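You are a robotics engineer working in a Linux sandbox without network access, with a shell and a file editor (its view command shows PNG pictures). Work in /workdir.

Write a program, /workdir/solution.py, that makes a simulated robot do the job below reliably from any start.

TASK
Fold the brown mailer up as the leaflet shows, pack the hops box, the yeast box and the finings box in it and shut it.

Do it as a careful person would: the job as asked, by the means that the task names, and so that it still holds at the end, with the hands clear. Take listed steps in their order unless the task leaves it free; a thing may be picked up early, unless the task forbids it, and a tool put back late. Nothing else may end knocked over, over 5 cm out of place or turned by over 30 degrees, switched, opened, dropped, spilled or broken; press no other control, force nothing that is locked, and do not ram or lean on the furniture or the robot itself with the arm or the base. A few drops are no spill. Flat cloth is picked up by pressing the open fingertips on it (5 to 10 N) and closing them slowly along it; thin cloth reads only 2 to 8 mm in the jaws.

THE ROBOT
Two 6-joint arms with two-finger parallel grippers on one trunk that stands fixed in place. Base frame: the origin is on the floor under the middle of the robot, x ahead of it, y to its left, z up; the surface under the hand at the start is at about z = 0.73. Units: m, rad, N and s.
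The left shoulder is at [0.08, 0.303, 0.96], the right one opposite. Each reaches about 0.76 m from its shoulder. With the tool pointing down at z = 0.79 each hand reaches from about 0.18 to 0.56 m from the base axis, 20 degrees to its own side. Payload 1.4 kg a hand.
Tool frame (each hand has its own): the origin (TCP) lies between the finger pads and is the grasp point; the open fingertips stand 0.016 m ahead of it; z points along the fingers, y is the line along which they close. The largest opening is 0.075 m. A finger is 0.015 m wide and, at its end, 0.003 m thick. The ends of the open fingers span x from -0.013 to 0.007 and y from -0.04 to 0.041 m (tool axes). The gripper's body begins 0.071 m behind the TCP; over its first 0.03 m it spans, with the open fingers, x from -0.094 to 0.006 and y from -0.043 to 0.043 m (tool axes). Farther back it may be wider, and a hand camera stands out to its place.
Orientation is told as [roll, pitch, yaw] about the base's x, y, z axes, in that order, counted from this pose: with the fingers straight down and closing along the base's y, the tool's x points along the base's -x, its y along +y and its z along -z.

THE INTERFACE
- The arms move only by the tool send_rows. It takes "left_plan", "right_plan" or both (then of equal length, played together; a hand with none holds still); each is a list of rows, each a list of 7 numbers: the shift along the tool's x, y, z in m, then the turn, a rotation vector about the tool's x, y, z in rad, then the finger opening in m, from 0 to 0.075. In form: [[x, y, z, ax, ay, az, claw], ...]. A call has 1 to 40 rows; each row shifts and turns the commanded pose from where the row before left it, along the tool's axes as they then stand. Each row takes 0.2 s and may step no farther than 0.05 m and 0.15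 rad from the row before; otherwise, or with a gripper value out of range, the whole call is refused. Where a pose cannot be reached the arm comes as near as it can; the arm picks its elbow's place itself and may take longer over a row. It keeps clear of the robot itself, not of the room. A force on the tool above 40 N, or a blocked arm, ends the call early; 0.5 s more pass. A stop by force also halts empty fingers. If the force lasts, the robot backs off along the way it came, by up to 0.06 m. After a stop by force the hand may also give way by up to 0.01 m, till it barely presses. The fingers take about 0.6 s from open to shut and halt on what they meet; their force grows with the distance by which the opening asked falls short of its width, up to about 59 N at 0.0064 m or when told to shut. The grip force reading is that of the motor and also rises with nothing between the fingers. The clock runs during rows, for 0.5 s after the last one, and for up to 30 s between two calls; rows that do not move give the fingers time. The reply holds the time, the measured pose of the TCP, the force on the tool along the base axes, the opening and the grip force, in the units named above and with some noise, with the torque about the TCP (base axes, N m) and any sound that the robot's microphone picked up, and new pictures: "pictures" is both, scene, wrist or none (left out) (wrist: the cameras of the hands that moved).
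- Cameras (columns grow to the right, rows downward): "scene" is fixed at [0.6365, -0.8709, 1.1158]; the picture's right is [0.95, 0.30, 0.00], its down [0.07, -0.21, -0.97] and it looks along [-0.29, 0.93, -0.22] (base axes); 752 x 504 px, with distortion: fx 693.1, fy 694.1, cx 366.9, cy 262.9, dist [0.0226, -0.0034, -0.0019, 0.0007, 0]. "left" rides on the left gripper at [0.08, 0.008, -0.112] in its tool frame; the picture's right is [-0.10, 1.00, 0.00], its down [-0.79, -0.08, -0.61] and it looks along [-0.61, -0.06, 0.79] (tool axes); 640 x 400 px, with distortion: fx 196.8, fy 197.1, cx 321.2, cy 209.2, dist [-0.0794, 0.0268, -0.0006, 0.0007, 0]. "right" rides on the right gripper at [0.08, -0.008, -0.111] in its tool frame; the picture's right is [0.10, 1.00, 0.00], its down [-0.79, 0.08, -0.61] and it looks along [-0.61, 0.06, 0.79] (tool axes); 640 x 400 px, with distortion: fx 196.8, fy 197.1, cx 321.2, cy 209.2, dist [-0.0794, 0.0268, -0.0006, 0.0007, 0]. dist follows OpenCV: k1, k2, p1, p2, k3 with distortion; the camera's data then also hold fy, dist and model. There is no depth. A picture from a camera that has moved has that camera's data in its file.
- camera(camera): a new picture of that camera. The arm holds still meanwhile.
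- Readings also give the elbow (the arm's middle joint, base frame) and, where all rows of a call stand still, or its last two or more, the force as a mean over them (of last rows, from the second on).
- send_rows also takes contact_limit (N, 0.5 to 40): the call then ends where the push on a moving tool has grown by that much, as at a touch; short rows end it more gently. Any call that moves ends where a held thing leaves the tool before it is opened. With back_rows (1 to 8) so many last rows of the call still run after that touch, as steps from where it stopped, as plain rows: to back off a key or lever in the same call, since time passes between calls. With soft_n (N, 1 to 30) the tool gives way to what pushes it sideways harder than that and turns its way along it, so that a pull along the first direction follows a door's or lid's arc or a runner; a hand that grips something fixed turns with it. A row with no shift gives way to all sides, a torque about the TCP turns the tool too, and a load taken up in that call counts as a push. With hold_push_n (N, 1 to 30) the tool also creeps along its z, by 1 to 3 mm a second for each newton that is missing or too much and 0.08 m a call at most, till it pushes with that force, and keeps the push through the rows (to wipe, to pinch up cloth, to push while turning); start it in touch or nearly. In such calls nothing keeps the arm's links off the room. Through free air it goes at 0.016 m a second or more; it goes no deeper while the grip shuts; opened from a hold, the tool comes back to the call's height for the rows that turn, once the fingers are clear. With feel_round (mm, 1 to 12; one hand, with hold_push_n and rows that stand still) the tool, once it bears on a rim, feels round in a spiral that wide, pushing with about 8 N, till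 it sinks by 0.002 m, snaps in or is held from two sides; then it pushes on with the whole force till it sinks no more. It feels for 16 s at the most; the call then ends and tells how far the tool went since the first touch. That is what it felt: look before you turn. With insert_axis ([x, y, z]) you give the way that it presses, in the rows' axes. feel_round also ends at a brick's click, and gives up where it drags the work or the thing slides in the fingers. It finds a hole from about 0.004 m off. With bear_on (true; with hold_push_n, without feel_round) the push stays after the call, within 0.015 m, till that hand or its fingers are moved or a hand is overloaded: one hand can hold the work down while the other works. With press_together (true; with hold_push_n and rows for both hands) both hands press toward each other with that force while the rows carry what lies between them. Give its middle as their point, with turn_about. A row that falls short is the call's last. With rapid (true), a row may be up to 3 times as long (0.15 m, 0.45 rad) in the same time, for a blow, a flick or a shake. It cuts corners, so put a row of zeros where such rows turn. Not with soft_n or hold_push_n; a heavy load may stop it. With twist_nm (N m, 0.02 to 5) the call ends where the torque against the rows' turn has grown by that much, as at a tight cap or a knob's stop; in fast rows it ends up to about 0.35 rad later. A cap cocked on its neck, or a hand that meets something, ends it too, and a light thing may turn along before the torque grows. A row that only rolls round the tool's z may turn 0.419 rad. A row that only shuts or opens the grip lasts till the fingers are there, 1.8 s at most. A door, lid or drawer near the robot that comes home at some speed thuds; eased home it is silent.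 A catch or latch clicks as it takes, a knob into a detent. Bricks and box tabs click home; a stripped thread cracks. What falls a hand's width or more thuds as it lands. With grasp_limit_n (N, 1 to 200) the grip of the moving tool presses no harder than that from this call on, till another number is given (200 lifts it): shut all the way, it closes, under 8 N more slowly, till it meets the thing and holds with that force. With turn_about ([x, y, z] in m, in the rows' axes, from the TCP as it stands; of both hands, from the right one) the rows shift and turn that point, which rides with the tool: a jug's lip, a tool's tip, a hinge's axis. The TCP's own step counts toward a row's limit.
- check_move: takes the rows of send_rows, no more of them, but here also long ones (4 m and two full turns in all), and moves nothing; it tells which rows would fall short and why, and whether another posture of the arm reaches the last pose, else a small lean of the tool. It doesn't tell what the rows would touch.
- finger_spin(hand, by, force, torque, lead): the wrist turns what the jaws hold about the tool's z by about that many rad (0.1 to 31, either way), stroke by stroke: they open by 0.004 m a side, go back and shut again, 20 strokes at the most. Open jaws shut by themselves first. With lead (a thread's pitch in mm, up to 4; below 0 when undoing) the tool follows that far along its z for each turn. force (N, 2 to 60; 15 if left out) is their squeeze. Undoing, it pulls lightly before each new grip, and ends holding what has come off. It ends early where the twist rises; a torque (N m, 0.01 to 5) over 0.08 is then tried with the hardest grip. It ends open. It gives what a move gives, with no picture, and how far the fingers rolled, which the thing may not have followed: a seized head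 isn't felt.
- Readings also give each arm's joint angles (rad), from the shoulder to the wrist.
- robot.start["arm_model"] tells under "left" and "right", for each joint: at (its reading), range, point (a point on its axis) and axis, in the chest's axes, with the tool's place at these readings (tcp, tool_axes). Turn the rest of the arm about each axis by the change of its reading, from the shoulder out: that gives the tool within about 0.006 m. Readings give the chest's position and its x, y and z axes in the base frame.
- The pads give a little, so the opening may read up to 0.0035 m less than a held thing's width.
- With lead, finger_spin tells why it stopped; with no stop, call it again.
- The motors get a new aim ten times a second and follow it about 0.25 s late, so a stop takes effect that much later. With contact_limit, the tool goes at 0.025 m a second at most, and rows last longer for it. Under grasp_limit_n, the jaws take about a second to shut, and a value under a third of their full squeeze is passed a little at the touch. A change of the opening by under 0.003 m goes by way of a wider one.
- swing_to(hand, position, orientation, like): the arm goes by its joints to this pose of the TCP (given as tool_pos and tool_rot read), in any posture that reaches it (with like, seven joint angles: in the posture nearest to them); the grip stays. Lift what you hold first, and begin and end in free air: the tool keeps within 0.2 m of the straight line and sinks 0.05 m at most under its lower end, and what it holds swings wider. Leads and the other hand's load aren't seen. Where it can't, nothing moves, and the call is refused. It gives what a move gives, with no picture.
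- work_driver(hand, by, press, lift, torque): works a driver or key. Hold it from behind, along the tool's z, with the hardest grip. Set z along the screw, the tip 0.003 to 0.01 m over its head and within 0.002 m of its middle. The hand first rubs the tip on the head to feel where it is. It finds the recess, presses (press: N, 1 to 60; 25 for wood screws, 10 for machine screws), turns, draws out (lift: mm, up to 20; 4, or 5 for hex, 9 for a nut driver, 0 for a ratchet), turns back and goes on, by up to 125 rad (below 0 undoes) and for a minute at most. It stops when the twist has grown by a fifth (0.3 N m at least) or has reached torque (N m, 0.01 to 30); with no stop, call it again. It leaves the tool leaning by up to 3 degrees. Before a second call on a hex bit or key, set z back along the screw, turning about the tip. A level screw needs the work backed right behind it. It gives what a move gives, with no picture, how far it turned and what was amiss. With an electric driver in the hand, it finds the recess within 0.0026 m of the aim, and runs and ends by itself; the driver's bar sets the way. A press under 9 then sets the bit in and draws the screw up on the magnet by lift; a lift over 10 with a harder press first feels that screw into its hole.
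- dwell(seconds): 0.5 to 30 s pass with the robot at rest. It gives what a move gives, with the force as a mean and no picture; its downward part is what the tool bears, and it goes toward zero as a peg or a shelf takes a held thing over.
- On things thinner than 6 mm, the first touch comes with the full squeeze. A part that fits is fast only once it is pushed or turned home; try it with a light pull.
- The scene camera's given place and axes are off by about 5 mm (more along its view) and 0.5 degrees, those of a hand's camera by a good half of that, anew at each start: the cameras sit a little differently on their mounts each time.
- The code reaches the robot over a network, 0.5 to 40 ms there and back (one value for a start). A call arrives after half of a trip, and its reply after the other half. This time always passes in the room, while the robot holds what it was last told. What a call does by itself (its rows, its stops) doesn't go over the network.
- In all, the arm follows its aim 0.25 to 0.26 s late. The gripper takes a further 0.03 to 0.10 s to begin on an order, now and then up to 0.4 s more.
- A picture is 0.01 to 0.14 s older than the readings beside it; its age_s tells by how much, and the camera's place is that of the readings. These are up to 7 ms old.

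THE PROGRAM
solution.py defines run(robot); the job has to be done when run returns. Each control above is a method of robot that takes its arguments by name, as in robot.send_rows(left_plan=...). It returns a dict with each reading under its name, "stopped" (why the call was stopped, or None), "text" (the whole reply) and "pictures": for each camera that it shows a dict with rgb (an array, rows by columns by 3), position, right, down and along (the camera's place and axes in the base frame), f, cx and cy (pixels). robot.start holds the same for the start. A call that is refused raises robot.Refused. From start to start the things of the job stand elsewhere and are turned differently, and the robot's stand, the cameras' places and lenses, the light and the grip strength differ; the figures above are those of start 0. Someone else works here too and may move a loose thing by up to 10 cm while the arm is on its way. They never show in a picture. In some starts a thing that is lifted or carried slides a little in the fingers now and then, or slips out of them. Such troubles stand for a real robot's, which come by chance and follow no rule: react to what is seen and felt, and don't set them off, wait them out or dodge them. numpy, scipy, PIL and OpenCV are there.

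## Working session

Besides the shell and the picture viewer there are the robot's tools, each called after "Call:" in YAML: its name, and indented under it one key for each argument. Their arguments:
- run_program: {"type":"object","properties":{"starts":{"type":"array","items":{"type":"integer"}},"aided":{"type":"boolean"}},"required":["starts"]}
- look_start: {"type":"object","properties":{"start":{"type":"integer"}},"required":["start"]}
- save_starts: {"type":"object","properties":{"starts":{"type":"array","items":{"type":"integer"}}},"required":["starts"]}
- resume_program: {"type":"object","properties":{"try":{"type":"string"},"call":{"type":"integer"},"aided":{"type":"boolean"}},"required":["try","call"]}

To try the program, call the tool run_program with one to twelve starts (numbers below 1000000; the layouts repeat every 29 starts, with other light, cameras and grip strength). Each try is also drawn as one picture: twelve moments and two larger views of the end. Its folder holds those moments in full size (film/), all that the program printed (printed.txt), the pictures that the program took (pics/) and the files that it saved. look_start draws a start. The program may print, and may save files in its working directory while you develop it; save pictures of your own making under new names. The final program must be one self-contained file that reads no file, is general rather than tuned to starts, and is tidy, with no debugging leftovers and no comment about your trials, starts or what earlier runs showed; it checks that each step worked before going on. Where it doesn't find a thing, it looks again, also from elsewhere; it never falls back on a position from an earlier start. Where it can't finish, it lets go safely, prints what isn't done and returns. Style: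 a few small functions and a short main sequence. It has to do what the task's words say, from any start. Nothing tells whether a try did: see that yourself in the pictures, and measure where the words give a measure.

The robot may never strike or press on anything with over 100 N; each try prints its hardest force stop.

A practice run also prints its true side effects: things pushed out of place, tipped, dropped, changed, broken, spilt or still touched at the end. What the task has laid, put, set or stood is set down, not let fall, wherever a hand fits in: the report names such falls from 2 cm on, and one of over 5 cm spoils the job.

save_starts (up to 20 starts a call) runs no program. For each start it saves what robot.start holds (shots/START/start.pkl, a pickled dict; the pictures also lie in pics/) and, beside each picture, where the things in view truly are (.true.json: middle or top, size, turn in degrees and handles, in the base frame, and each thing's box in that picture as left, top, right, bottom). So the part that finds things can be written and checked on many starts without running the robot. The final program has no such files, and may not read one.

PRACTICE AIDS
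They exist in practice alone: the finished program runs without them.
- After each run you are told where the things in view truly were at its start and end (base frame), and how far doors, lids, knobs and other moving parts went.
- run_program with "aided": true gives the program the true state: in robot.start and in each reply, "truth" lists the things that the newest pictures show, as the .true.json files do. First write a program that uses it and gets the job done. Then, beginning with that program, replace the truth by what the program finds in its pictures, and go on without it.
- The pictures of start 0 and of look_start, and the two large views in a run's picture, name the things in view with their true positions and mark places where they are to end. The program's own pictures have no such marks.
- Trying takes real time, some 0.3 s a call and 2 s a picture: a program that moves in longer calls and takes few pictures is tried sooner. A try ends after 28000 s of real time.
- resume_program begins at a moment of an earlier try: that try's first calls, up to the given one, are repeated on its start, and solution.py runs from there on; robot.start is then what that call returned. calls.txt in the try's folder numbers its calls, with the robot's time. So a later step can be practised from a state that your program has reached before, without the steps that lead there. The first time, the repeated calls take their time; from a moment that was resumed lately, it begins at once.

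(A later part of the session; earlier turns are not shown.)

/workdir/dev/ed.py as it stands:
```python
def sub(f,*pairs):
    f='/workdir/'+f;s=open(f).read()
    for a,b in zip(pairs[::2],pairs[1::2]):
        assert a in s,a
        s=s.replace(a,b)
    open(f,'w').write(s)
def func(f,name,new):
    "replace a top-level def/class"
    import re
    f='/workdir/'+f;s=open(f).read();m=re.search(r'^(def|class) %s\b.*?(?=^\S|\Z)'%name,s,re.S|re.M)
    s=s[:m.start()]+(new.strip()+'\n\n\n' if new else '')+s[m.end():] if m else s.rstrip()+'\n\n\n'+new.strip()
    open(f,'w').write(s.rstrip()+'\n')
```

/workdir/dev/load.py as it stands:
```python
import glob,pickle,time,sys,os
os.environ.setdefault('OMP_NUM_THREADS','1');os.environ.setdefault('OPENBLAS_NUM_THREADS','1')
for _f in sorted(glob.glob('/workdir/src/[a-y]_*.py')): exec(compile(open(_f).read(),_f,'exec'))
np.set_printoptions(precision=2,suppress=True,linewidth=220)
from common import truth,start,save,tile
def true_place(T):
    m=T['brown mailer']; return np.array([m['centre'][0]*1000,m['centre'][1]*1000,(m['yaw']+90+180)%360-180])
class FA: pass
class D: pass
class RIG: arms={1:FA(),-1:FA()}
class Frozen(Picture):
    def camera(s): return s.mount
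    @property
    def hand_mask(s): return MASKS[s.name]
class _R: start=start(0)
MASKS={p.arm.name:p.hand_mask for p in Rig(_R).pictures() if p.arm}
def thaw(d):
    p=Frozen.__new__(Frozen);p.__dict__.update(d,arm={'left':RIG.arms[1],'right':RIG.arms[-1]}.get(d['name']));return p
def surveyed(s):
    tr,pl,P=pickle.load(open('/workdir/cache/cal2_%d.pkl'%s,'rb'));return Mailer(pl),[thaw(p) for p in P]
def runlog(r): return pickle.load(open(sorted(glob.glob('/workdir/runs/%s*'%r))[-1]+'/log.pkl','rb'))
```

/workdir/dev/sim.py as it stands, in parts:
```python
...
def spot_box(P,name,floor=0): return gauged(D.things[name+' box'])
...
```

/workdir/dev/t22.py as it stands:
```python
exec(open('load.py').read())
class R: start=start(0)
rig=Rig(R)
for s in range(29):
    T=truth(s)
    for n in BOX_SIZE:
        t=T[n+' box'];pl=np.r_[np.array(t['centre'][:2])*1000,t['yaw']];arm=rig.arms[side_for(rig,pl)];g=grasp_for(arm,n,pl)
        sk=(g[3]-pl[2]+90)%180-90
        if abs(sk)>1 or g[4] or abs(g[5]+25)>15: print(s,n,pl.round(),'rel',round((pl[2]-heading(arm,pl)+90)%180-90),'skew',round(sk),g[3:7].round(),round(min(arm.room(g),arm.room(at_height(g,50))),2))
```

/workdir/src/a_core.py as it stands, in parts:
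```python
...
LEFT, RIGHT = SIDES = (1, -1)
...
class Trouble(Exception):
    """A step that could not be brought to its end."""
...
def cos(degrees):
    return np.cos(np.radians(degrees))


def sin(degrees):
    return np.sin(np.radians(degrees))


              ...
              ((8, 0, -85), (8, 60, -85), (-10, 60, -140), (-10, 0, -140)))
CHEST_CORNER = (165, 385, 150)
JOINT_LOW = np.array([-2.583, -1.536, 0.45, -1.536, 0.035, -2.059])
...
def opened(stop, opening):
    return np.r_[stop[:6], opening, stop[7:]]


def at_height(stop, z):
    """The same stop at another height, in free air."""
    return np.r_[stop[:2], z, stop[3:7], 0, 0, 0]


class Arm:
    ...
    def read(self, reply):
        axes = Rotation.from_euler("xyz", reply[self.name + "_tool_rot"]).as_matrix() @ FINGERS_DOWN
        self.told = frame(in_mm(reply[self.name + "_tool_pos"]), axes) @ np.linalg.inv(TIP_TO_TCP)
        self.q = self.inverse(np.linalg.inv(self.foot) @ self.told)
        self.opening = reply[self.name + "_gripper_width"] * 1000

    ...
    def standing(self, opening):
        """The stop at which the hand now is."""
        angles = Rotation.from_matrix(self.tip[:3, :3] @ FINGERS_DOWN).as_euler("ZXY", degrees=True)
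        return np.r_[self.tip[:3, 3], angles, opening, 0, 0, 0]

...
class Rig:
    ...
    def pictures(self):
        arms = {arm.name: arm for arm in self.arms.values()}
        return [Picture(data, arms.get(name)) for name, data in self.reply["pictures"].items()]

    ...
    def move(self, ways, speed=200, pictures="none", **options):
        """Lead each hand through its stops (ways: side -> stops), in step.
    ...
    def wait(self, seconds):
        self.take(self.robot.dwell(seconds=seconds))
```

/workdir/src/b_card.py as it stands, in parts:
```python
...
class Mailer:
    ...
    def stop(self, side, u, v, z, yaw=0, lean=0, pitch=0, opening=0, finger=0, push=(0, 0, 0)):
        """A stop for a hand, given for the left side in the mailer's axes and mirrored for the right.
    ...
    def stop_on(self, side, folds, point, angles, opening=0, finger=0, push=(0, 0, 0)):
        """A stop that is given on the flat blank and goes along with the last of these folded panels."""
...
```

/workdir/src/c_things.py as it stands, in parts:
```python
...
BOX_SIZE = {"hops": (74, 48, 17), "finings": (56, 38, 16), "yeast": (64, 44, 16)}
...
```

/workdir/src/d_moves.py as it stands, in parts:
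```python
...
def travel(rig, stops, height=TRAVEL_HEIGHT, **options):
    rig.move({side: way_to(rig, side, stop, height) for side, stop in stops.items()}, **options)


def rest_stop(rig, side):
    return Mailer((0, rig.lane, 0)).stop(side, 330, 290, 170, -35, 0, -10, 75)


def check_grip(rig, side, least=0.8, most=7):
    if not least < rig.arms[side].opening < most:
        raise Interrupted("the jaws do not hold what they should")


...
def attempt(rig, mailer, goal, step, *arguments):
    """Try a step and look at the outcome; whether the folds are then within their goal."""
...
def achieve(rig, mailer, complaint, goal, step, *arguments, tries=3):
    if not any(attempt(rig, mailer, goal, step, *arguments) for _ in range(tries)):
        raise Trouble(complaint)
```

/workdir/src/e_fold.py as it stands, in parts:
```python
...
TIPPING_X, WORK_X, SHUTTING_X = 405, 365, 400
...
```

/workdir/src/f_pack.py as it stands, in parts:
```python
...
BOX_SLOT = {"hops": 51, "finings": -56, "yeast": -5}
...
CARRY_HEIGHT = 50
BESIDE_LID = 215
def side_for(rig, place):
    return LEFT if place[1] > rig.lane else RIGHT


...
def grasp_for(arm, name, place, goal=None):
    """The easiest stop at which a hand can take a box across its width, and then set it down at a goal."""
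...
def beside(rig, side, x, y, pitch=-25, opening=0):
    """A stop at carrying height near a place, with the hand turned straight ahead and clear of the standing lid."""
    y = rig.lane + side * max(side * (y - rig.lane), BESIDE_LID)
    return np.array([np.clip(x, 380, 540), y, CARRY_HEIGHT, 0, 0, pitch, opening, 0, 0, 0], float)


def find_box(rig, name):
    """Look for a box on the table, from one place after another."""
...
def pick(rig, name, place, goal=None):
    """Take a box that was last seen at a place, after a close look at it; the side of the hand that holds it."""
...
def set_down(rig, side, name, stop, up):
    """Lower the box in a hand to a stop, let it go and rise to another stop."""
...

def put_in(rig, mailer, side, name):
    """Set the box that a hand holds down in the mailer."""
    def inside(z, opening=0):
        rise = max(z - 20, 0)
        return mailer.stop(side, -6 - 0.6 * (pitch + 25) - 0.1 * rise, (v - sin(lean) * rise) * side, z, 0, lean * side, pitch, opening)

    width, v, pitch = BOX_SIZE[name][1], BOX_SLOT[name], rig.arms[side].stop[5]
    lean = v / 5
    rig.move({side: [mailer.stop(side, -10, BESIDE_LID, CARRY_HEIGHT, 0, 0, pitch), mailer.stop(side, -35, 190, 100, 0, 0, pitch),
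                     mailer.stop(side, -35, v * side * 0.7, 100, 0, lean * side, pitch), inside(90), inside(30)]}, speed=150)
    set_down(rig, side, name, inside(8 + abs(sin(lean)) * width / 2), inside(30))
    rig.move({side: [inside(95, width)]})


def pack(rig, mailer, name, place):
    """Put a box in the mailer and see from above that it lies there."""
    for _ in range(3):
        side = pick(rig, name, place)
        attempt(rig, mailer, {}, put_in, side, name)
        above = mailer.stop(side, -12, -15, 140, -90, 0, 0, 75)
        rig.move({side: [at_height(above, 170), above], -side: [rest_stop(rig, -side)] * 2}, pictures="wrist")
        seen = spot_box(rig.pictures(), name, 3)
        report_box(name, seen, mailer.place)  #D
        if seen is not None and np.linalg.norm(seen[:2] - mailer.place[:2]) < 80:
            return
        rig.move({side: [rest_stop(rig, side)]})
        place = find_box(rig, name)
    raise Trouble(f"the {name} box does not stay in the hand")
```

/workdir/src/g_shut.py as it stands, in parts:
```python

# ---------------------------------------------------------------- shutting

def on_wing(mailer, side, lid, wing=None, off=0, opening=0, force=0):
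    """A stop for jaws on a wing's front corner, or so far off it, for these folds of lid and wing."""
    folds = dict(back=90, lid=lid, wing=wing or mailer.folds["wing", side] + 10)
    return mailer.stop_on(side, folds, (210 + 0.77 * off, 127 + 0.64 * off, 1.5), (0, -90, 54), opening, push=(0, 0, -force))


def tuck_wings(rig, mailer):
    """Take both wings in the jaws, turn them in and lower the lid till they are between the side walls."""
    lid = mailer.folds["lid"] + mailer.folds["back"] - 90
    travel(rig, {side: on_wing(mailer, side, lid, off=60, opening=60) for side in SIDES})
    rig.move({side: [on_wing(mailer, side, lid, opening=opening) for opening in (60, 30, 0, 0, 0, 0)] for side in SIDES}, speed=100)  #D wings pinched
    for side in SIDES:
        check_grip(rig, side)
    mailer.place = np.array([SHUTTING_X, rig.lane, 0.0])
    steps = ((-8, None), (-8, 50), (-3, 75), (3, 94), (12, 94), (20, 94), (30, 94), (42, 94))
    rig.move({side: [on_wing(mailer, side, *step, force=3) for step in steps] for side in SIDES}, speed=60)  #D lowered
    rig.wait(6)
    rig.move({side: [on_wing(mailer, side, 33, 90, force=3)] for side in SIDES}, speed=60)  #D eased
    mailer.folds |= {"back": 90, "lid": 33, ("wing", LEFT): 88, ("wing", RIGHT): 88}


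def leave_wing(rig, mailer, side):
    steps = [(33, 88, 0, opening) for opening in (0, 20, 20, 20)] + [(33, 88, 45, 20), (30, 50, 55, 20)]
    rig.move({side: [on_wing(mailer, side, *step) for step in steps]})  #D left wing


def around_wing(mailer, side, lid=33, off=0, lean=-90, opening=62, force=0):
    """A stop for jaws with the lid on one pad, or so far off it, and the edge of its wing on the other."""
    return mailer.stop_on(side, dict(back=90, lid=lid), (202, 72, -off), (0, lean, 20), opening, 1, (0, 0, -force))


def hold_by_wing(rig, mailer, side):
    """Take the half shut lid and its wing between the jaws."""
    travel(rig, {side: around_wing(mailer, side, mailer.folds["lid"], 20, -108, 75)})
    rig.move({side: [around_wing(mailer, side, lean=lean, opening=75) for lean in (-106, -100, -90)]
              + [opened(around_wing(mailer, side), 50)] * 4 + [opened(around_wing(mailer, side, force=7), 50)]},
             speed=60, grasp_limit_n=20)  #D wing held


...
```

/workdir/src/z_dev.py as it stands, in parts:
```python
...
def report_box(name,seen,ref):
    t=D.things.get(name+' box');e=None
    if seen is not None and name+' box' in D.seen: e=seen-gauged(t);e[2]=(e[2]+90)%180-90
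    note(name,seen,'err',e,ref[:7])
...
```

```bash
cd /workdir/dev && python - <<'E'
from ed import *
open('/workdir/src/g_shut.py','w').write('''

# ---------------------------------------------------------------- shutting

HALF_SHUT = 33


def on_wing(mailer, side, lid, wing=None, off=0, opening=0, force=0):
    """A stop for jaws on a wing's front corner, or so far off it, for these folds of lid and wing."""
    folds = dict(back=90, lid=lid, wing=wing or min(mailer.folds["wing", side] + 10, 88))
    return mailer.stop_on(side, folds, (210 + 0.77 * off, 127 + 0.64 * off, 1.5), (0, -90, 54), opening, push=(0, 0, -force))


def tuck_wings(rig, mailer):
    """Take both wings in the jaws, turn them in and lower the lid till they are between the side walls."""
    lid = mailer.folds["lid"] + mailer.folds["back"] - 90
    travel(rig, {side: on_wing(mailer, side, lid, off=60, opening=60) for side in SIDES})
    rig.move({side: [on_wing(mailer, side, lid, opening=opening) for opening in (60, 30, 0, 0, 0, 0)] for side in SIDES},
             speed=100, grasp_limit_n=200)  #D wings pinched
    for side in SIDES:
        check_grip(rig, side)
    mailer.place = np.array([SHUTTING_X, rig.lane, 0.0])
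    steps = ((-8, None), (-8, 50), (-3, 75), (3, 94), (12, 94), (20, 94), (30, 94), (42, 94))
    if min(mailer.folds["wing", side] for side in SIDES) > 68:
        steps = ((lid, 94), (30, 94), (42, 94))
    rig.move({side: [on_wing(mailer, side, lid, force=-2)] + [on_wing(mailer, side, *step, force=3) for step in steps]
              for side in SIDES}, speed=60)  #D lowered
    rig.wait(6)
    rig.move({side: [on_wing(mailer, side, HALF_SHUT, 90, force=3)] for side in SIDES}, speed=60)  #D eased
    mailer.folds |= {"back": 90, "lid": HALF_SHUT, ("wing", LEFT): 88, ("wing", RIGHT): 88}


def leave_wing(rig, mailer, side):
    steps = [(HALF_SHUT, 88, 0, opening) for opening in (0, 20, 20, 20)] + [(HALF_SHUT, 88, 45, 20), (30, 50, 55, 20)]
    rig.move({side: [on_wing(mailer, side, *step) for step in steps]})  #D left wing


def around_wing(mailer, side, lean=-90, opening=62, off=0, force=0):
    """A stop for jaws with the half shut lid on one pad, or so far off it, and the edge of its wing on the other."""
    return mailer.stop_on(side, dict(back=90, lid=HALF_SHUT), (202, 72, -off), (0, lean, 20), opening, 1, (0, 0, -force))


def hold_by_wing(rig, mailer, side):
    """Take the half shut lid and its wing between the jaws."""
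    travel(rig, {side: around_wing(mailer, side, -108, 75, 20)})
    rig.move({side: [around_wing(mailer, side, lean, 75) for lean in (-106, -100, -90)]
              + [opened(around_wing(mailer, side, force=force), 50) for force in (0, 0, 0, 0, 7)]},
             speed=60, grasp_limit_n=20)  #D wing held
    check_grip(rig, side, 56, 68)


def release_wing(rig, mailer, side):
    rig.move({side: [around_wing(mailer, side, lean, 75) for lean in (-90, -90, -100, -106)]
              + [around_wing(mailer, side, -108, 75, 20), rest_stop(rig, side)]})  #D alone


def astride_tuck(mailer, side, lid, tuck, along, lean, gap, on_flap=0, on_top=0):
    """A stop with one finger so far along the tuck flap and the other a gap off the lid, and the push on each."""
    opening = np.clip((along * sin(tuck) + 1.5 * (1 - cos(tuck)) + gap) / cos(lid - lean), 30, 75)
    u = 61.4 - 119.7 * sin(lid) - along * sin(lid + tuck) + 1.5 * cos(lid + tuck)
    z = 70.5 + 119.7 * cos(lid) + along * cos(lid + tuck) + 1.5 * sin(lid + tuck)
    push = (-on_flap * cos(lid + tuck) - on_top * cos(lid), 0, -on_flap * sin(lid + tuck) - on_top * sin(lid))
    return mailer.stop(side, u, 32, z, -90, lean, -30, opening, -1, push)


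def fold_tuck(rig, mailer, side):
    """Push the tuck flap over till it lies between the jaws with the lid."""
    steps = ((-3, 51, -15, 20, 0), (14, 51, -15, 20, 4), (27, 50, -15, 20, 4.5), (40, 50, -12, 20, 4.5), (55, 49, -3, 20, 4.5),
             (70, 48, 8, 20, 4.5), (90, 46, 12, 12, 5), (110, 44, 10, 6, 5), (121, 43, 8, 4, 5), (132, 42, 8, 0, 5))
    travel(rig, {side: astride_tuck(mailer, side, HALF_SHUT, -25, 52, -8, 20)}, 240)
    rig.move({side: [astride_tuck(mailer, side, HALF_SHUT, *step) for step in steps]}, speed=60)  #D tuck
    rig.wait(6)
    rig.move({side: [astride_tuck(mailer, side, HALF_SHUT, 130, 42, 8, 0, 0, 1)]})


def on_top(mailer, side, lid, lean=0, opening=70, force=2):
    return mailer.stop(side, 61.4 - 88 * sin(lid) + 1.5 * cos(lid), 32, 72 + 88 * cos(lid), -90, lean, -30, opening, 1, (0, 0, -force))


def lower_lid(rig, mailer, side):
    """Lower the lid between the jaws till the tuck flap is behind the front wall."""
    steps = ((44, 129, 41, 17), (55, 128, 40, 26), (66, 122, 37, 30), (71, 108, 30, 24))
    rig.move({side: [astride_tuck(mailer, side, *step, 0, 0, 3) for step in steps]}, speed=60)  #D lid
    rig.move({side: [on_top(mailer, side, 72, 12, 55), on_top(mailer, side, 76, 3, 65)]}, speed=40)


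def shut_lid(rig, mailer, side):
    """Turn the wings in, then the tuck flap, and press the lid down; a lid that is nearly shut is only pressed."""
    if mailer.folds["lid"] < 48:
        tuck_wings(rig, mailer)
        leave_wing(rig, mailer, -side)
        hold_by_wing(rig, mailer, -side)
        leave_wing(rig, mailer, side)
        fold_tuck(rig, mailer, side)
        release_wing(rig, mailer, -side)
        lower_lid(rig, mailer, side)
    else:
        travel(rig, {side: on_top(mailer, side, 60, force=0), -side: rest_stop(rig, -side)}, 170)
    rig.move({side: [on_top(mailer, side, 84), on_top(mailer, side, 92, force=3)]}, speed=40)  #D pressed
    rig.wait(8)
    rig.move({side: [on_top(mailer, side, 84, force=0), at_height(on_top(mailer, side, 84), 140)]}, speed=60)  #D free


def shut(rig, mailer):
    flaps = dict.fromkeys(["tuck", ("wing", LEFT), ("wing", RIGHT)], (68, 112))
    achieve(rig, mailer, "the lid does not stay shut", {"lid": (83, 97)} | flaps, shut_lid, LEFT)
''')
func('src/f_pack.py','pack','''
def pack(rig, mailer, name, place):
    """Put a box in the mailer and see from above that it lies there."""
    for _ in range(3):
        side = pick(rig, name, place)
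        attempt(rig, mailer, {}, put_in, side, name)
        above = mailer.stop(side, -12, -15, 140, -90, 0, 0, 75)
        rig.move({side: [at_height(above, 170), above], -side: [rest_stop(rig, -side)] * 2}, pictures="wrist")
        seen = spot_box(rig.pictures(), name, 3)
        report_box(name, seen, mailer.place)  #D
        rig.move({side: [at_height(above, 170), rest_stop(rig, side)]})
        if seen is not None and np.linalg.norm(seen[:2] - mailer.place[:2]) < 80:
            return
        place = find_box(rig, name)
    raise Trouble(f"the {name} box does not stay in the hand")
''')
E
cd /workdir; W=170 ./nt 061_start12 | sed -n '/^16[0-9]/,/^197/p' | head -50;  W=170 ./nt 061_start4 | tail -32; W=170 ./nt 061_start0 | tail -22;  W=170 ./nt 061_start17 | tail -22; ls runs/061_start12/state*
```

```text
160 finings [ 270 -357 142] err [-2 -1 -1] [ 269 -358 5 -55 0 -25 75]
164 # right hand out of reach, row 9 (row 9: the arm would meet the other arm; short by 0.008 m and 0.017 rad) / the right forearm leant on something, up to 11 N
165 # right hand out of reach, row 1 (row 1: the arm would meet the other arm; short by 0.007 m and 0.017 rad) / the right forearm leant on something, up to 7 N
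165 set r e[0 0 0] w39 F8 g26 m [0 0 0] FR=87 BA=90 LI=-11 lt=81 rt=80 ri=99
166 # right hand out of reach, row 1 (row 1: the arm would meet the other arm; short by 0.016 m and 0.017 rad) / the right forearm leant on something, up to 5 N / heard: 
167 # right hand out of reach, row 1 (row 1: the arm would meet the other arm; short by 0.035 m and 0.052 rad) / the right forearm leant on something, up to 5 N
168 # the right forearm leant on something, up to 5 N
169 look t537 0.76 [367 1 0] BA 86 LI -5 FR 86
170 finings None err None [367 1 0]
175 finings [ 383 -178 6] err [-2 -2 2] [ 331 -178 5 6 0 -25 62]
177 finings [ 383 -178 5] err [-1 -1 1] [ 383 -178 5 6 0 -25 62]
182 set r e[-1 -1 1] w37 F3 g22 m [1 0 1] FR=87 BA=90 LI=-11 li=98 rt=80 ri=99
185 look t576 0.77 [368 0 1] err [0 0 0] BA 86 LI -4(+7) FR 87
186 finings [359 -55 1] err [ 1 -1 0] [368 0 1]
187 yeast [ 543 -268 58] err [-2 -2 -1] [ 544 -267 5 58 0 -25 68]
192 set r e[-2 -1 0] w43 F5 g26 m [0 0 0] FR=87 BA=90 LI=-11 lt=81 li=98 rt=80 ri=99
195 look t607 0.75 [368 1 1] err [0 1 0] BA 86 LI -3(+8) FR 87
196 yeast [362 -3 2] err [3 0 0] [368 1 1]
198 wings pinched r e[ 0 0 -1] w2 F6 g54 m [ 1 -1 0] LI=-9 lt=81 li=98 lw=11 rt=80 ri=99 rw=10
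199 turned r e[-2 -3 -2] w2 F8 g54 m [-2 1 0] LI=3 lt=81 li=98 lw=94 rt=80 ri=99 rw=93
200 lowered r e[ 0 -2 -2] w2 F6 g54 m [-1 0 1] LI=40 lt=81 li=98 lw=94 rt=80 ri=99 rw=95
203 look t637 0.76 [377 0 0] err [ 0 -1 0] BA 90 LI 16 FR 87 lw 77 rw 77
205 wing held r e[-2 -2 -5] w64 F4 g16 m [-16 12 -8] FR=87 BA=91 LI=14 lt=81 lw=72 rt=80 ri=99 rw=73
207 tuck l e[-5 -1 13] w74 F26 g0 r e[-2 -3 -7] w62 F5 g16 m [-16 11 -7] FR=87 BA=91 LI=16 lt=82 lw=73 rt=82 ri=97 rw=73
208 tuck l e[11 -1 8] w75 F15 g0 r e[ 0 -4 -7] w62 F1 g16 m [-14 11 -8] FR=87 BA=90 LI=16 TU=-4 lt=82 lw=73 rt=83 ri=96 rw=73
209 tuck l e[44 -7 30] w54 F26 g4 r e[ 1 -5 -7] w62 F3 g17 m [ -8 10 -11] FR=87 BA=90 LI=16 TU=-18 lt=82 lw=74 rt=84 ri=96 rw=71
210 # stopped in row 2 (left hand): the force on the tool passed its limit at 44 N 
210 interrupted shut_lid
214 look t667 0.72 [381 10 -15] BA 91 LI 14 FR 87 TU -5
216 wing held r e[ 4 -4 -8] w50 F3 g0 m [-21 7 -7] FR=87 BA=90 LI=16 TU=-6 lw=58 rw=44
217 # left hand out of reach, row 12 (row 12: joint 4 at its end (1 is at the shoulder); short by 0.012 m and 0.07 rad)
218 # left hand out of reach, row 1 (row 1: joint 4 at its end (1 is at the shoulder); short by 0.005 m and 0.035 rad)
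218 tuck l e[0 0 0] w30 F2 g0 r e[ 4 -6 -12] w50 F1 g0 m [-10 10 -14] FR=87 BA=90 LI=15 TU=-7 lw=54 rw=41
219 tuck l e[-5 1 -6] w75 F5 g0 r e[ 4 -7 -14] w50 F1 g1 m [ -2 17 -22] FR=87 BA=90 LI=10 TU=-7 lw=53 rw=38
220 tuck l e[ 7 -3 0] w54 F7 g0 r e[ 4 -7 -13] w50 F1 g1 m [ -1 17 -22] FR=87 BA=90 LI=10 TU=-10 lw=53 rw=40
221 tuck l e[16 -5 3] w37 F8 g0 r e[ 4 -7 -13] w50 F2 g1 m [ -2 21 -23] tilt 1 FR=87 BA=90 LI=7 TU=-9 lw=53 rw=40
224 alone l e[ 1 -3 -2] w39 F4 g0 r e[ 6 -1 3] w75 F4 g0 m [ 18 12 -11] FR=87 BA=90 LI=15 TU=-6 lw=53 rw=43
225 lid l e[-17 1 -12] w39 F4 g0 m [ 18 12 -11] FR=87 BA=90 LI=15 TU=-6 lw=53
226 lid l e[-2 -2 -6] w45 F5 g0 m [ 18 12 -11] FR=87 BA=90 LI=15 lw=53
227 pressed l e[ 0 -1 -3] w70 F3 g0 m [ 18 12 -11] FR=87 BA=90 LI=15 lw=53
229 free l e[ 2 -2 -4] w70 F3 g0 m [ 18 12 -11] FR=87 LI=15 TU=-6 lw=53 rw=43
231 look t719 0.77 [402 14 -27] BA 88 LI 97 FR 88 TU 82
232 # right hand out of reach, row 22 (row 22: joint 4 at its end (1 is at the shoulder); short by 0.003 m and 0.07 rad)
233 # right hand out of reach, row 1 (row 1: joint 4 at its end (1 is at the shoulder); short by 0.003 m and 0.105 rad)
234 wing held r e[ -5 -9 -19] w53 F3 g0 m [-64 49 -18] FR=87 BA=90 LI=16 TU=-5 lw=53 rw=44
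235 # left hand out of reach, row 12 (row 12: joint 4 at its end (1 is at the shoulder); short by 0.009 m and 0.052 rad)
236 # left hand out of reach, row 1 (row 1: joint 4 at its end (1 is at the shoulder); short by 0.008 m and 0.087 rad)
236 tuck l e[0 0 0] w30 F9 g0 r e[ -7 -11 -23] w50 F3 g0 m [-50 49 -24] FR=87 BA=90 LI=10 TU=-6 lw=53 rw=44
237 tuck l e[-4 -1 -6] w75 F6 g0 r e[ -7 -11 -23] w50 F4 g0 m [-49 48 -24] tilt 13 FR=87 BA=90 LI=10 TU=-7 lw=53 rw=44
238 tuck l e[ 9 -1 -1] w54 F7 g0 r e[ -7 -11 -23] w50 F4 g0 m [-47 47 -24] tilt 15 FR=87 BA=90 LI=11 TU=-7 lw=53 rw=44
130 look t435 0.74 [356 -1 1] err [2 2 0] BA 83 LI 6 FR 86
136 look t452 0.76 [361 -1 1] err [-1 0 0] BA 86 LI 4 FR 84 ro 28
139 stood r e[ 2 1 -3] w0 F4 g39 m [1 0 0] FR=85 BA=85 LI=4 lt=79 li=100
140 upright m [1 0 0] FR=85 BA=85 LI=5 lt=79 li=100
142 raised r e[-3 -2 -5] w65 F5 g0 m [1 1 0] FR=85 BA=85 LI=5 rt=78 ri=12
143 rolled r e[ 2 -1 -1] w27 F6 g1 m [1 1 0] FR=85 BA=85 LI=5 ri=66
144 squeezed r e[-1 -2 -4] w8 F7 g38 m [-4 1 -1] tilt 1 FR=85 BA=85 LI=5 rt=68 ri=112
146 # heard: click, click
146 stroked r e[ 1 -2 1] w9 F19 g15 m [-3 0 0] FR=85 BA=85 LI=4 rt=80 ri=100
147 released r e[ 4 3 -2] w30 F3 g0 m [-3 0 0] FR=85 LI=4 lt=79 rt=79 ri=100
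149 look t489 0.76 [364 9 2] err [-1 2 0] BA 83 LI 1 FR 85 ro 94(+5) rt 120(+41) ri 52(-48)
150 hops [647 256 -5] err [-8 2 -1] [655 255 5 -4 0 -30 72]
155 set l e[ 0 -2 5] w46 F9 g25 m [ 1 -2 0] FR=85 BA=85 lt=79 li=100 ri=100
158 look t518 0.76 [364 5 2] err [-1 -1 0] BA 85 LI -0 FR 85
159 hops [366 60 3] err [2 2 0] [364 5 2]
160 finings [ 678 -331 73] err [30 10 3] [ 648 -345 5 52 0 -35 75]
162 finings [ 680 -330 73] err [32 11 3] [ 678 -331 5 49 0 -45 75]
166 # right hand out of reach, row 15 (row 15: the arm would meet the robot's body; short by 0.024 m and 0.017 rad)
167 # stopped in row 8 (right hand): the force on the tool passed its limit at 41 N (hand on the other arm)
167 interrupted put_in
168 # left hand out of reach, row 2 (row 2: joint 4 at its end (1 is at the shoulder); short by 0.009 m and 0.035 rad)
169 # right hand out of reach, row 5 (row 5: the arm would meet the robot's body; short by 0.018 m and 0.0 rad)
170 # right hand out of reach, row 2 (row 2: the arm would meet the robot's body; short by 0.008 m and 0.087 rad)
173 look t562 0.60 [364 6 2] err [-1 0 0] BA 83 LI 2 FR 87
174 finings None err None [364 6 2]
179 finings [ 355 -114 0] err [-3 1 -1] [ 355 -113 5 3 0 -25 62]
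183 # the right forearm leant on something, up to 9 N
184 # the right forearm leant on something, up to 14 N / stopped in row 4 (right hand): the force on the tool passed its limit at 40 N ; the commanded pose is now the m
184 interrupted put_in
186 # the right forearm leant on something, up to 4 N
188 look t600 0.66 [366 36 2] BA 86 LI -1 FR 85
189 finings None err None [366 36 2]
16 calibrated 19 0.58 2.22
21 lane 305 80
21 park hops [128 484 80] [350 480 32] 0.0
22 hops None err None [128 484 5 80 0 5 72]
28 hops None err None [128 485 5 80 0 5 72]
34 hops None err None [128 485 5 80 0 5 72]
40 hops None err None [128 485 5 80 0 5 72]
46 hops None err None [128 485 5 80 0 5 72]
52 hops None err None [128 485 5 80 0 5 72]
16 calibrated 28 0.53 1.58
16 lane 325 0
16 park finings [ 700 -304 109] [ 660 -305 0] 0.020832971656091104
17 finings None err None [ 700 -304 5 -47 0 -50 75]
21 finings None err None [ 699 -303 7 -49 5 -45 75]
25 finings None err None [ 700 -303 7 -48 5 -45 75]
29 finings None err None [ 700 -304 7 -50 5 -50 75]
33 finings None err None [ 700 -304 5 -47 0 -50 75]
37 finings None err None [ 699 -304 5 -47 0 -50 75]
runs/061_start12/state_101.pkl
runs/061_start12/state_105.pkl
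runs/061_start12/state_111.pkl
runs/061_start12/state_124.pkl
runs/061_start12/state_128.pkl
runs/061_start12/state_134.pkl
runs/061_start12/state_144.pkl
runs/061_start12/state_153.pkl
runs/061_start12/state_169.pkl
runs/061_start12/state_185.pkl
runs/061_start12/state_195.pkl
runs/061_start12/state_203.pkl
runs/061_start12/state_214.pkl
runs/061_start12/state_231.pkl
runs/061_start12/state_25.pkl
runs/061_start12/state_250.pkl
runs/061_start12/state_30.pkl
runs/061_start12/state_36.pkl
runs/061_start12/state_48.pkl
runs/061_start12/state_53.pkl
runs/061_start12/state_61.pkl
runs/061_start12/state_65.pkl
runs/061_start12/state_77.pkl
runs/061_start12/state_89.pkl
```

```bash
cd /workdir/dev && python - <<'E'
from ed import *
func('src/f_pack.py','pick','''
def take_box(rig, side, name, grasp, near):
    """Close the jaws on a box and lift it to a stop near by."""
    width = BOX_SIZE[name][1]
    rig.move({side: [at_height(grasp, 45)]})
    rig.move({side: [grasp] + [opened(grasp, 0)] * 7}, speed=40, grasp_limit_n=25)
    rig.move({side: [opened(at_height(grasp, 40), 0), opened(near, 0)]}, speed=120)
    check_grip(rig, side, width - 6, width + 4)
    rig.arms[side].way_back = [opened(stop, 0) for stop in (at_height(near, 100), at_height(grasp, 40), grasp)]


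def pick(rig, name, place, goal=None):
    """Take a box that was last seen at a place, after a close look at it; the side of the hand that holds it."""
    just_found = None
    for _ in range(6):
        side = side_for(rig, place)
        arm = rig.arms[side]
        grasp = grasp_for(arm, name, place, goal)
        near = beside(rig, side, *grasp[[0, 1, 5, 6]])
        rig.move({side: [rest_stop(rig, side), at_height(near, 70)] + [at_height(grasp, CARRY_HEIGHT)] * 5}, pictures="wrist")
        seen = spot_box(rig.pictures(), name)
        report_box(name, seen, grasp)  #D
        seen = just_found if seen is None else seen
        if seen is not None and np.linalg.norm(seen[:2] - place[:2]) < 20 and abs(sin(seen[2] - place[2])) < 0.3:
            grasp[[0, 1, 3]] += *(seen - place)[:2], (seen[2] - place[2] + 90) % 180 - 90
            with suppress(Interrupted):
                take_box(rig, side, name, grasp, near)
                return side
        rig.move({side: [arm.standing(75)] * 3 + [at_height(arm.standing(75), CARRY_HEIGHT), near, rest_stop(rig, side)]},
                 grasp_limit_n=200)
        just_found = find_box(rig, name) if seen is None else None
        place = just_found if seen is None else seen
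    raise Trouble(f"the {name} box cannot be picked up")
''')
func('src/f_pack.py','put_in','''
def put_in(rig, mailer, side, name):
    """Set the box that a hand holds down in the mailer."""
    def inside(z, opening=0):
        rise = max(z - 20, 0)
        return mailer.stop(side, -6 - 0.6 * (pitch + 25) - 0.1 * rise, (v - sin(lean) * rise) * side, z, 0, lean * side, pitch, opening)

    (length, width, _), v, taken = BOX_SIZE[name], BOX_SLOT[name], rig.arms[side].stop[5]
    lean, pitch = v / 5, np.clip(taken, -35, -20)
    floor = 8 + (abs(sin(lean)) * width + abs(sin(pitch - taken)) * length) / 2
    rig.move({side: [mailer.stop(side, -10, BESIDE_LID, CARRY_HEIGHT, 0, 0, pitch), mailer.stop(side, -35, 190, floor + 88, 0, 0, pitch),
                     mailer.stop(side, -35, v * side * 0.7, floor + 88, 0, lean * side, pitch), inside(floor + 78), inside(floor + 18)]}, speed=150)
    set_down(rig, side, name, inside(floor), inside(floor + 18))
    rig.move({side: [inside(95, width)]})
''')
sub('src/a_core.py','CHEST_CORNER = (165, 385, 150)','CHEST_CORNER = (170, 392, 150)')
E
python t22.py 2>&1 | tail -15; echo "(61,195)" > from.txt; cd ..; ./mk x25
```

```text
0 hops [ 127.  484. -101.] rel 9 skew 0 [79.  0. 10. 72.] 0.18
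4 hops [610. 166. -99.] rel -85 skew 0 [-99.   9. -25.  72.] 0.13
4 finings [ 657. -340.   70.] rel 74 skew -16 [ 54.   0. -45.  75.] 0.16
12 finings [ 267. -353.  -37.] rel -23 skew -16 [-53.   0. -20.  75.] 0.13
14 finings [ 612. -379.  -79.] rel -71 skew 8 [-71.   0. -30.  70.] 0.21
17 finings [ 686. -301.  -73.] rel -73 skew 24 [-49.   0. -50.  75.] 0.29
20 yeast [ 693. -249.  -30.] rel -35 skew 0 [-30.   0. -45.  68.] 0.38
22 yeast [ 677. -275.   59.] rel 57 skew -8 [ 51.   0. -45.  75.] 0.23
```

Call:
resume_program:
  try: "061_start12"
  call: 195
  aided: true

```text
start 12: the program ran to its end; ended at 731 s after 31 calls; force stops 0; side effects: none; picture: runs/066_start12/film.png
truly, at the start (base frame, m): brown mailer middle [0.265, -0.025, 0.731], turned -107.0 degrees; hops box middle [0.497, 0.172, 0.738], turned -174.0 degrees; brown mailer inside top [0.269, -0.026, 0.733], turned -107.0 degrees; yeast box middle [0.539, -0.261, 0.738], turned 59.0 degrees; finings box middle [0.267, -0.353, 0.738], turned -37.0 degrees; brown mailer front wall middle [0.173, 0.003, 0.731], turned to 0.0 degrees (shut 90.0, open 0.0); brown mailer left outer wall middle [0.303, 0.102, 0.731], turned to 0.0 degrees (shut 90.0, open 0.0); brown mailer back wall middle [0.357, -0.053, 0.731], turned to -0.0 degrees (shut 90.0, open 0.0); brown mailer left front ear middle [0.21, 0.12, 0.731], turned to -0.0 degrees (shut 90.0, open 0.0); brown mailer left back ear middle [0.391, 0.065, 0.731], turned to 0.0 degrees (shut 90.0, open 0.0); brown mailer left wall top middle [0.314, 0.139, 0.731], turned to 0.0 degrees (shut 90.0, open 0.0); brown mailer right back ear middle [0.32, -0.17, 0.731], turned to 0.0 degrees (shut 90.0, open 0.0); brown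 mailer right lid wing middle [0.415, -0.188, 0.731], turned to 0.0 degrees (shut 90.0, open 0.0); brown mailer right outer wall middle [0.226, -0.152, 0.731], turned to 0.0 degrees (shut 90.0, open 0.0); brown mailer right front ear middle [0.139, -0.115, 0.731], turned to -0.0 degrees (shut 90.0, open 0.0); brown mailer left inner wall middle [0.325, 0.174, 0.731], turned to 0.0 degrees (shut 90.0, open 0.0)
truly, at the end (base frame, m): brown mailer middle [0.394, 0.004, 0.731], turned -85.0 degrees; brown mailer left wall top middle [0.385, 0.099, 0.801], turned to 81.0 degrees (shut 90.0, open 0.0); brown mailer right wall top middle [0.402, -0.091, 0.801], turned to 80.1 degrees (shut 90.0, open 0.0); brown mailer left front ear middle [0.349, 0.096, 0.766], turned to 89.5 degrees (shut 90.0, open 0.0); brown mailer right front ear middle [0.367, -0.094, 0.766], turned to 89.5 degrees (shut 90.0, open 0.0); brown mailer left outer wall middle [0.385, 0.102, 0.766], turned to 89.7 degrees (shut 90.0, open 0.0); brown mailer left inner wall middle [0.385, 0.095, 0.768], turned to 98.4 degrees (shut 90.0, open 0.0); brown mailer right outer wall middle [0.403, -0.094, 0.766], turned to 89.7 degrees (shut 90.0, open 0.0); brown mailer right inner wall middle [0.402, -0.087, 0.768], turned to 99.2 degrees (shut 90.0, open 0.0); brown mailer lid middle [0.395, 0.004, 0.798], turned to 91.8 degrees (shut 90.0, open 0.0); brown mailer front wall middle [0.331, -0.002, 0.766], turned to 86.8 degrees (shut 90.0, open 0.0); brown mailer tuck flap middle [0.335, -0.001, 0.765], turned to 87.7 degrees (shut 90.0, open 0.0); leaflet middle [0.702, -0.049, 0.863], turned -87.0 degrees; folded green t-shirt middle [0.357, -0.595, 0.759], turned -89.0 degrees; folded green t-shirt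 middle [0.353, -0.593, 0.739], turned -91.0 degrees
truly, parts that move: brown mailer front wall turns from 90 (shut) to 0 (open) degrees: 0 at the start, 0 to 146.1 on the way, 86.8 at the end; brown mailer left outer wall turns from 90 (shut) to 0 (open) degrees: 0 at the start, 0 to 90.3 on the way, 89.7 at the end; brown mailer back wall turns from 90 (shut) to 0 (open) degrees: -0 at the start, -0 to 91.7 on the way, 91.1 at the end; brown mailer left front ear turns from 90 (shut) to 0 (open) degrees: -0 at the start, -22.3 to 159.4 on the way, 89.5 at the end; brown mailer left back ear turns from 90 (shut) to 0 (open) degrees: 0 at the start, -3.6 to 157.3 on the way, 89.6 at the end; brown mailer left wall top turns from 90 (shut) to 0 (open) degrees: 0 at the start, 0 to 98.4 on the way, 81 at the end; brown mailer right back ear turns from 90 (shut) to 0 (open) degrees: 0 at the start, -3.6 to 154.8 on the way, 89.6 at the end; brown mailer right lid wing turns from 90 (shut) to 0 (open) degrees: 0 at the start, -1.3 to 93.5 on the way, 89.1 at the end
Traceback (most recent call last):
  File "solution.py", line 1471, in shut
    achieve(rig, mailer, "the lid does not stay shut", {"lid": (83, 97)} | flaps, shut_lid, LEFT)
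    ~~~~~~~^^^^^^^^^^^^^^^^^^^^^^^^^^^^^^^^^^^^^^^^^^^^^^^^^^^^^^^^^^^^^^^^^^^^^^^^^^^^^^^^^^^^^^
  File "solution.py", line 823, in achieve
    raise Trouble(complaint)
<run_path>.Trouble: the lid does not stay shut
```

```bash
cd /workdir; W=190 ./nt 066_start12; cd dev; cat ov.py; python - <<'E'
exec(open('load.py').read())
L=runlog('066_start12');print([(e['n'],[p['name'] for p in e['pictures']]) for e in L if e['pictures']])
E
```

```text
197 wings pinched r e[ 0 0 -2] w2 F7 g54 m [ 1 -1 -1] LI=-9 lt=81 li=98 lw=11 rt=80 ri=99 rw=9
198 lowered r e[ 0 -3 -2] w2 F3 g54 m [ 0 -1 0] FR=87 LI=42 lt=81 li=98 lw=94 rt=80 ri=99 rw=94
200 eased r e[ 0 -3 -1] w2 F4 g54 m [ 2 -1 -1] tilt 1 LI=33 lt=81 li=98 lw=91 rt=80 ri=99 rw=89
201 # right hand out of reach, row 6 (row 6: the arm would meet the robot's body; short by 0.004 m and 0.0 rad)
201 left wing r e[0 0 0] w20 F5 g0 m [ 1 -1 0] LI=33 lt=81 li=98 lw=91 rt=80 ri=99 rw=87
203 wing held r e[ 0 -6 -2] w61 F4 g16 m [ 3 -1 1] LI=33 lt=81 li=98 lw=89 rt=80 ri=99 rw=87
204 left wing l e[ 4 -1 2] w20 F5 g0 r e[ 0 -6 -2] w60 F3 g16 m [ 3 -1 1] FR=87 BA=91 LI=33 lt=81 lw=87 rt=80 ri=99 rw=87
206 tuck l e[ 4 -2 3] w35 F10 g1 r e[ 0 -7 -4] w61 F2 g16 m [ 4 -2 1] LI=34 TU=136 lt=81 li=98 lw=87 rt=80 ri=99 rw=87
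209 alone l e[ 4 -4 1] w38 F1 g3 r e[-9 -4 -1] w75 F6 g0 m [ 8 -3 4] FR=87 BA=91 LI=33 TU=130 lt=81 li=98 lw=87 rt=80 ri=99 rw=87
210 lid l e[ 5 -3 3] w44 F5 g3 m [ 2 -1 5] FR=87 BA=91 LI=68 TU=120 lt=81 li=98 lw=89 rt=80 rw=89
212 pressed l e[12 -2 2] w70 F6 g1 m [1 0 5] FR=87 BA=91 LI=90 TU=89 lt=81 li=98 lw=89 rt=80 rw=89
214 free l e[ 3 -2 -1] w70 F2 g0 m [1 0 5] FR=87 BA=91 LI=91 TU=89 lt=81 li=98 lw=89 rt=80 rw=89
216 look t687 0.78 [401 -2 4] BA 90 LI 120 FR 89 TU 68 lw 90 rw 99
218 pressed l e[-1 4 2] w69 F19 g0 m [0 2 0] FR=87 LI=91 TU=88 lt=81 li=98 rt=80 ri=99
220 free l e[ 4 -1 -1] w70 F3 g0 m [0 1 0] FR=87 LI=92 TU=88 lt=81 li=98 rt=80 ri=99
221 look t709 0.78 [402 -1 4] err [ 1 -1 0] BA 89 LI 119(+27) FR 89 TU 67(-21) lw 95 rw 97
223 pressed l e[0 4 2] w69 F18 g0 m [-1 1 0] FR=87 LI=92 TU=88 lt=81 li=98 rt=80 ri=99
225 free l e[ 4 -1 -1] w70 F3 g0 m [0 1 0] FR=87 LI=92 TU=88 lt=81 li=98 rt=80 ri=99
226 look t731 0.79 [401 -1 5] err [-1 -1 0] BA 89 LI 112(+20) FR 89(+3) TU 74(-14) lw 86 rw 93
"""python ov.py RUN "[calls]" cols [scale]: wrist pictures with the tracked model"""
exec(open('load.py').read())
L=runlog(sys.argv[1]);ims=[];sc=float(sys.argv[4]) if len(sys.argv)>4 else 1
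for i,e in enumerate(L):
    if e['n'] not in eval(sys.argv[2]): continue
    m=Mailer(*[x['m'] for x in L[i:] if 'm' in x][0])
    for p in map(thaw,e['pictures']):
        if not p.arm: continue
        im=p.rgb.copy();o=Outline(p,p.camera(),m)
        for q,g in zip(p.project(p.camera(),o.ends[0]),o.gaps): cv2.circle(im,tuple(int(round(c)) for c in q),1,(0,255,0) if g<2 else (0,0,255),-1)
        ims.append(cv2.resize(im,None,fx=sc,fy=sc,interpolation=cv2.INTER_AREA))
save('a.png',tile(ims,int(sys.argv[3])))
[(195, ['right', 'left']), (197, ['scene']), (198, ['scene']), (200, ['scene']), (201, ['scene']), (203, ['scene']), (204, ['scene']), (206, ['scene']), (209, ['scene']), (210, ['scene']), (212, ['scene']), (214, ['scene']), (215, ['right', 'left']), (218, ['scene']), (220, ['scene']), (221, ['right', 'left']), (223, ['scene']), (225, ['scene']), (226, ['right', 'left'])]
```

```bash
cd /workdir/dev; python ov.py 066_start12 "[215]" 2
```

```text
(no output)
```

View /workdir/v/a.png

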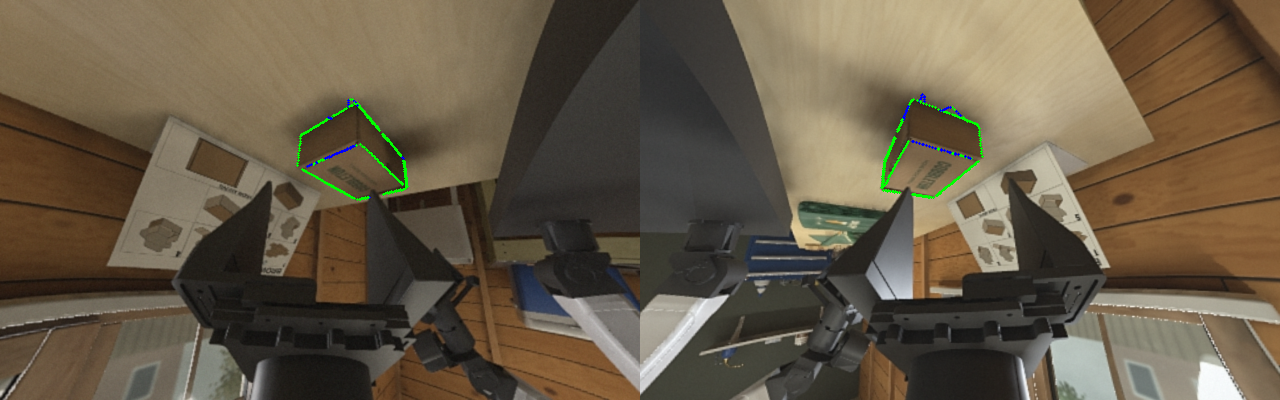

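```bash
cd /workdir/dev && python - <<'E'
from ed import *
func('src/g_shut.py','shut','''
def shut(rig, mailer):
    """Shut the lid till neither it nor its flaps are seen to stand out."""
    flaps = dict.fromkeys(["lid", "tuck", ("wing", LEFT), ("wing", RIGHT)], (84, 96))
    for _ in range(3):
        attempt(rig, mailer, flaps, shut_lid, LEFT)
        if mailer.folds["lid"] > 85 and min(mailer.folds[name] for name in flaps) > 55:
            return
    raise Trouble("the lid does not stay shut")
''')
sub('src/g_shut.py','[(HALF_SHUT, 88, 45, 20), (30, 50, 55, 20)]','[(HALF_SHUT, 88, 38, 20), (30, 50, 52, 20)]')
E
cd ..; cat > final <<'E'
#!/usr/bin/env python
import glob,re,py_compile
s=''.join(open(f).read() for f in sorted(glob.glob('/workdir/src/[a-y]_*.py')))
s='\n'.join(re.sub(r'  #D .*','',l) for l in s.split('\n') if not l.endswith('#D'))
open('/workdir/solution.py','w').write(s);py_compile.compile('/workdir/solution.py',doraise=True)
print(len(s.split('\n')),'lines; long:',sum(len(l)>120 for l in s.split('\n')))
E
chmod +x final; ./final; ./mk x21
```

```text
1505 lines; long: 30
```

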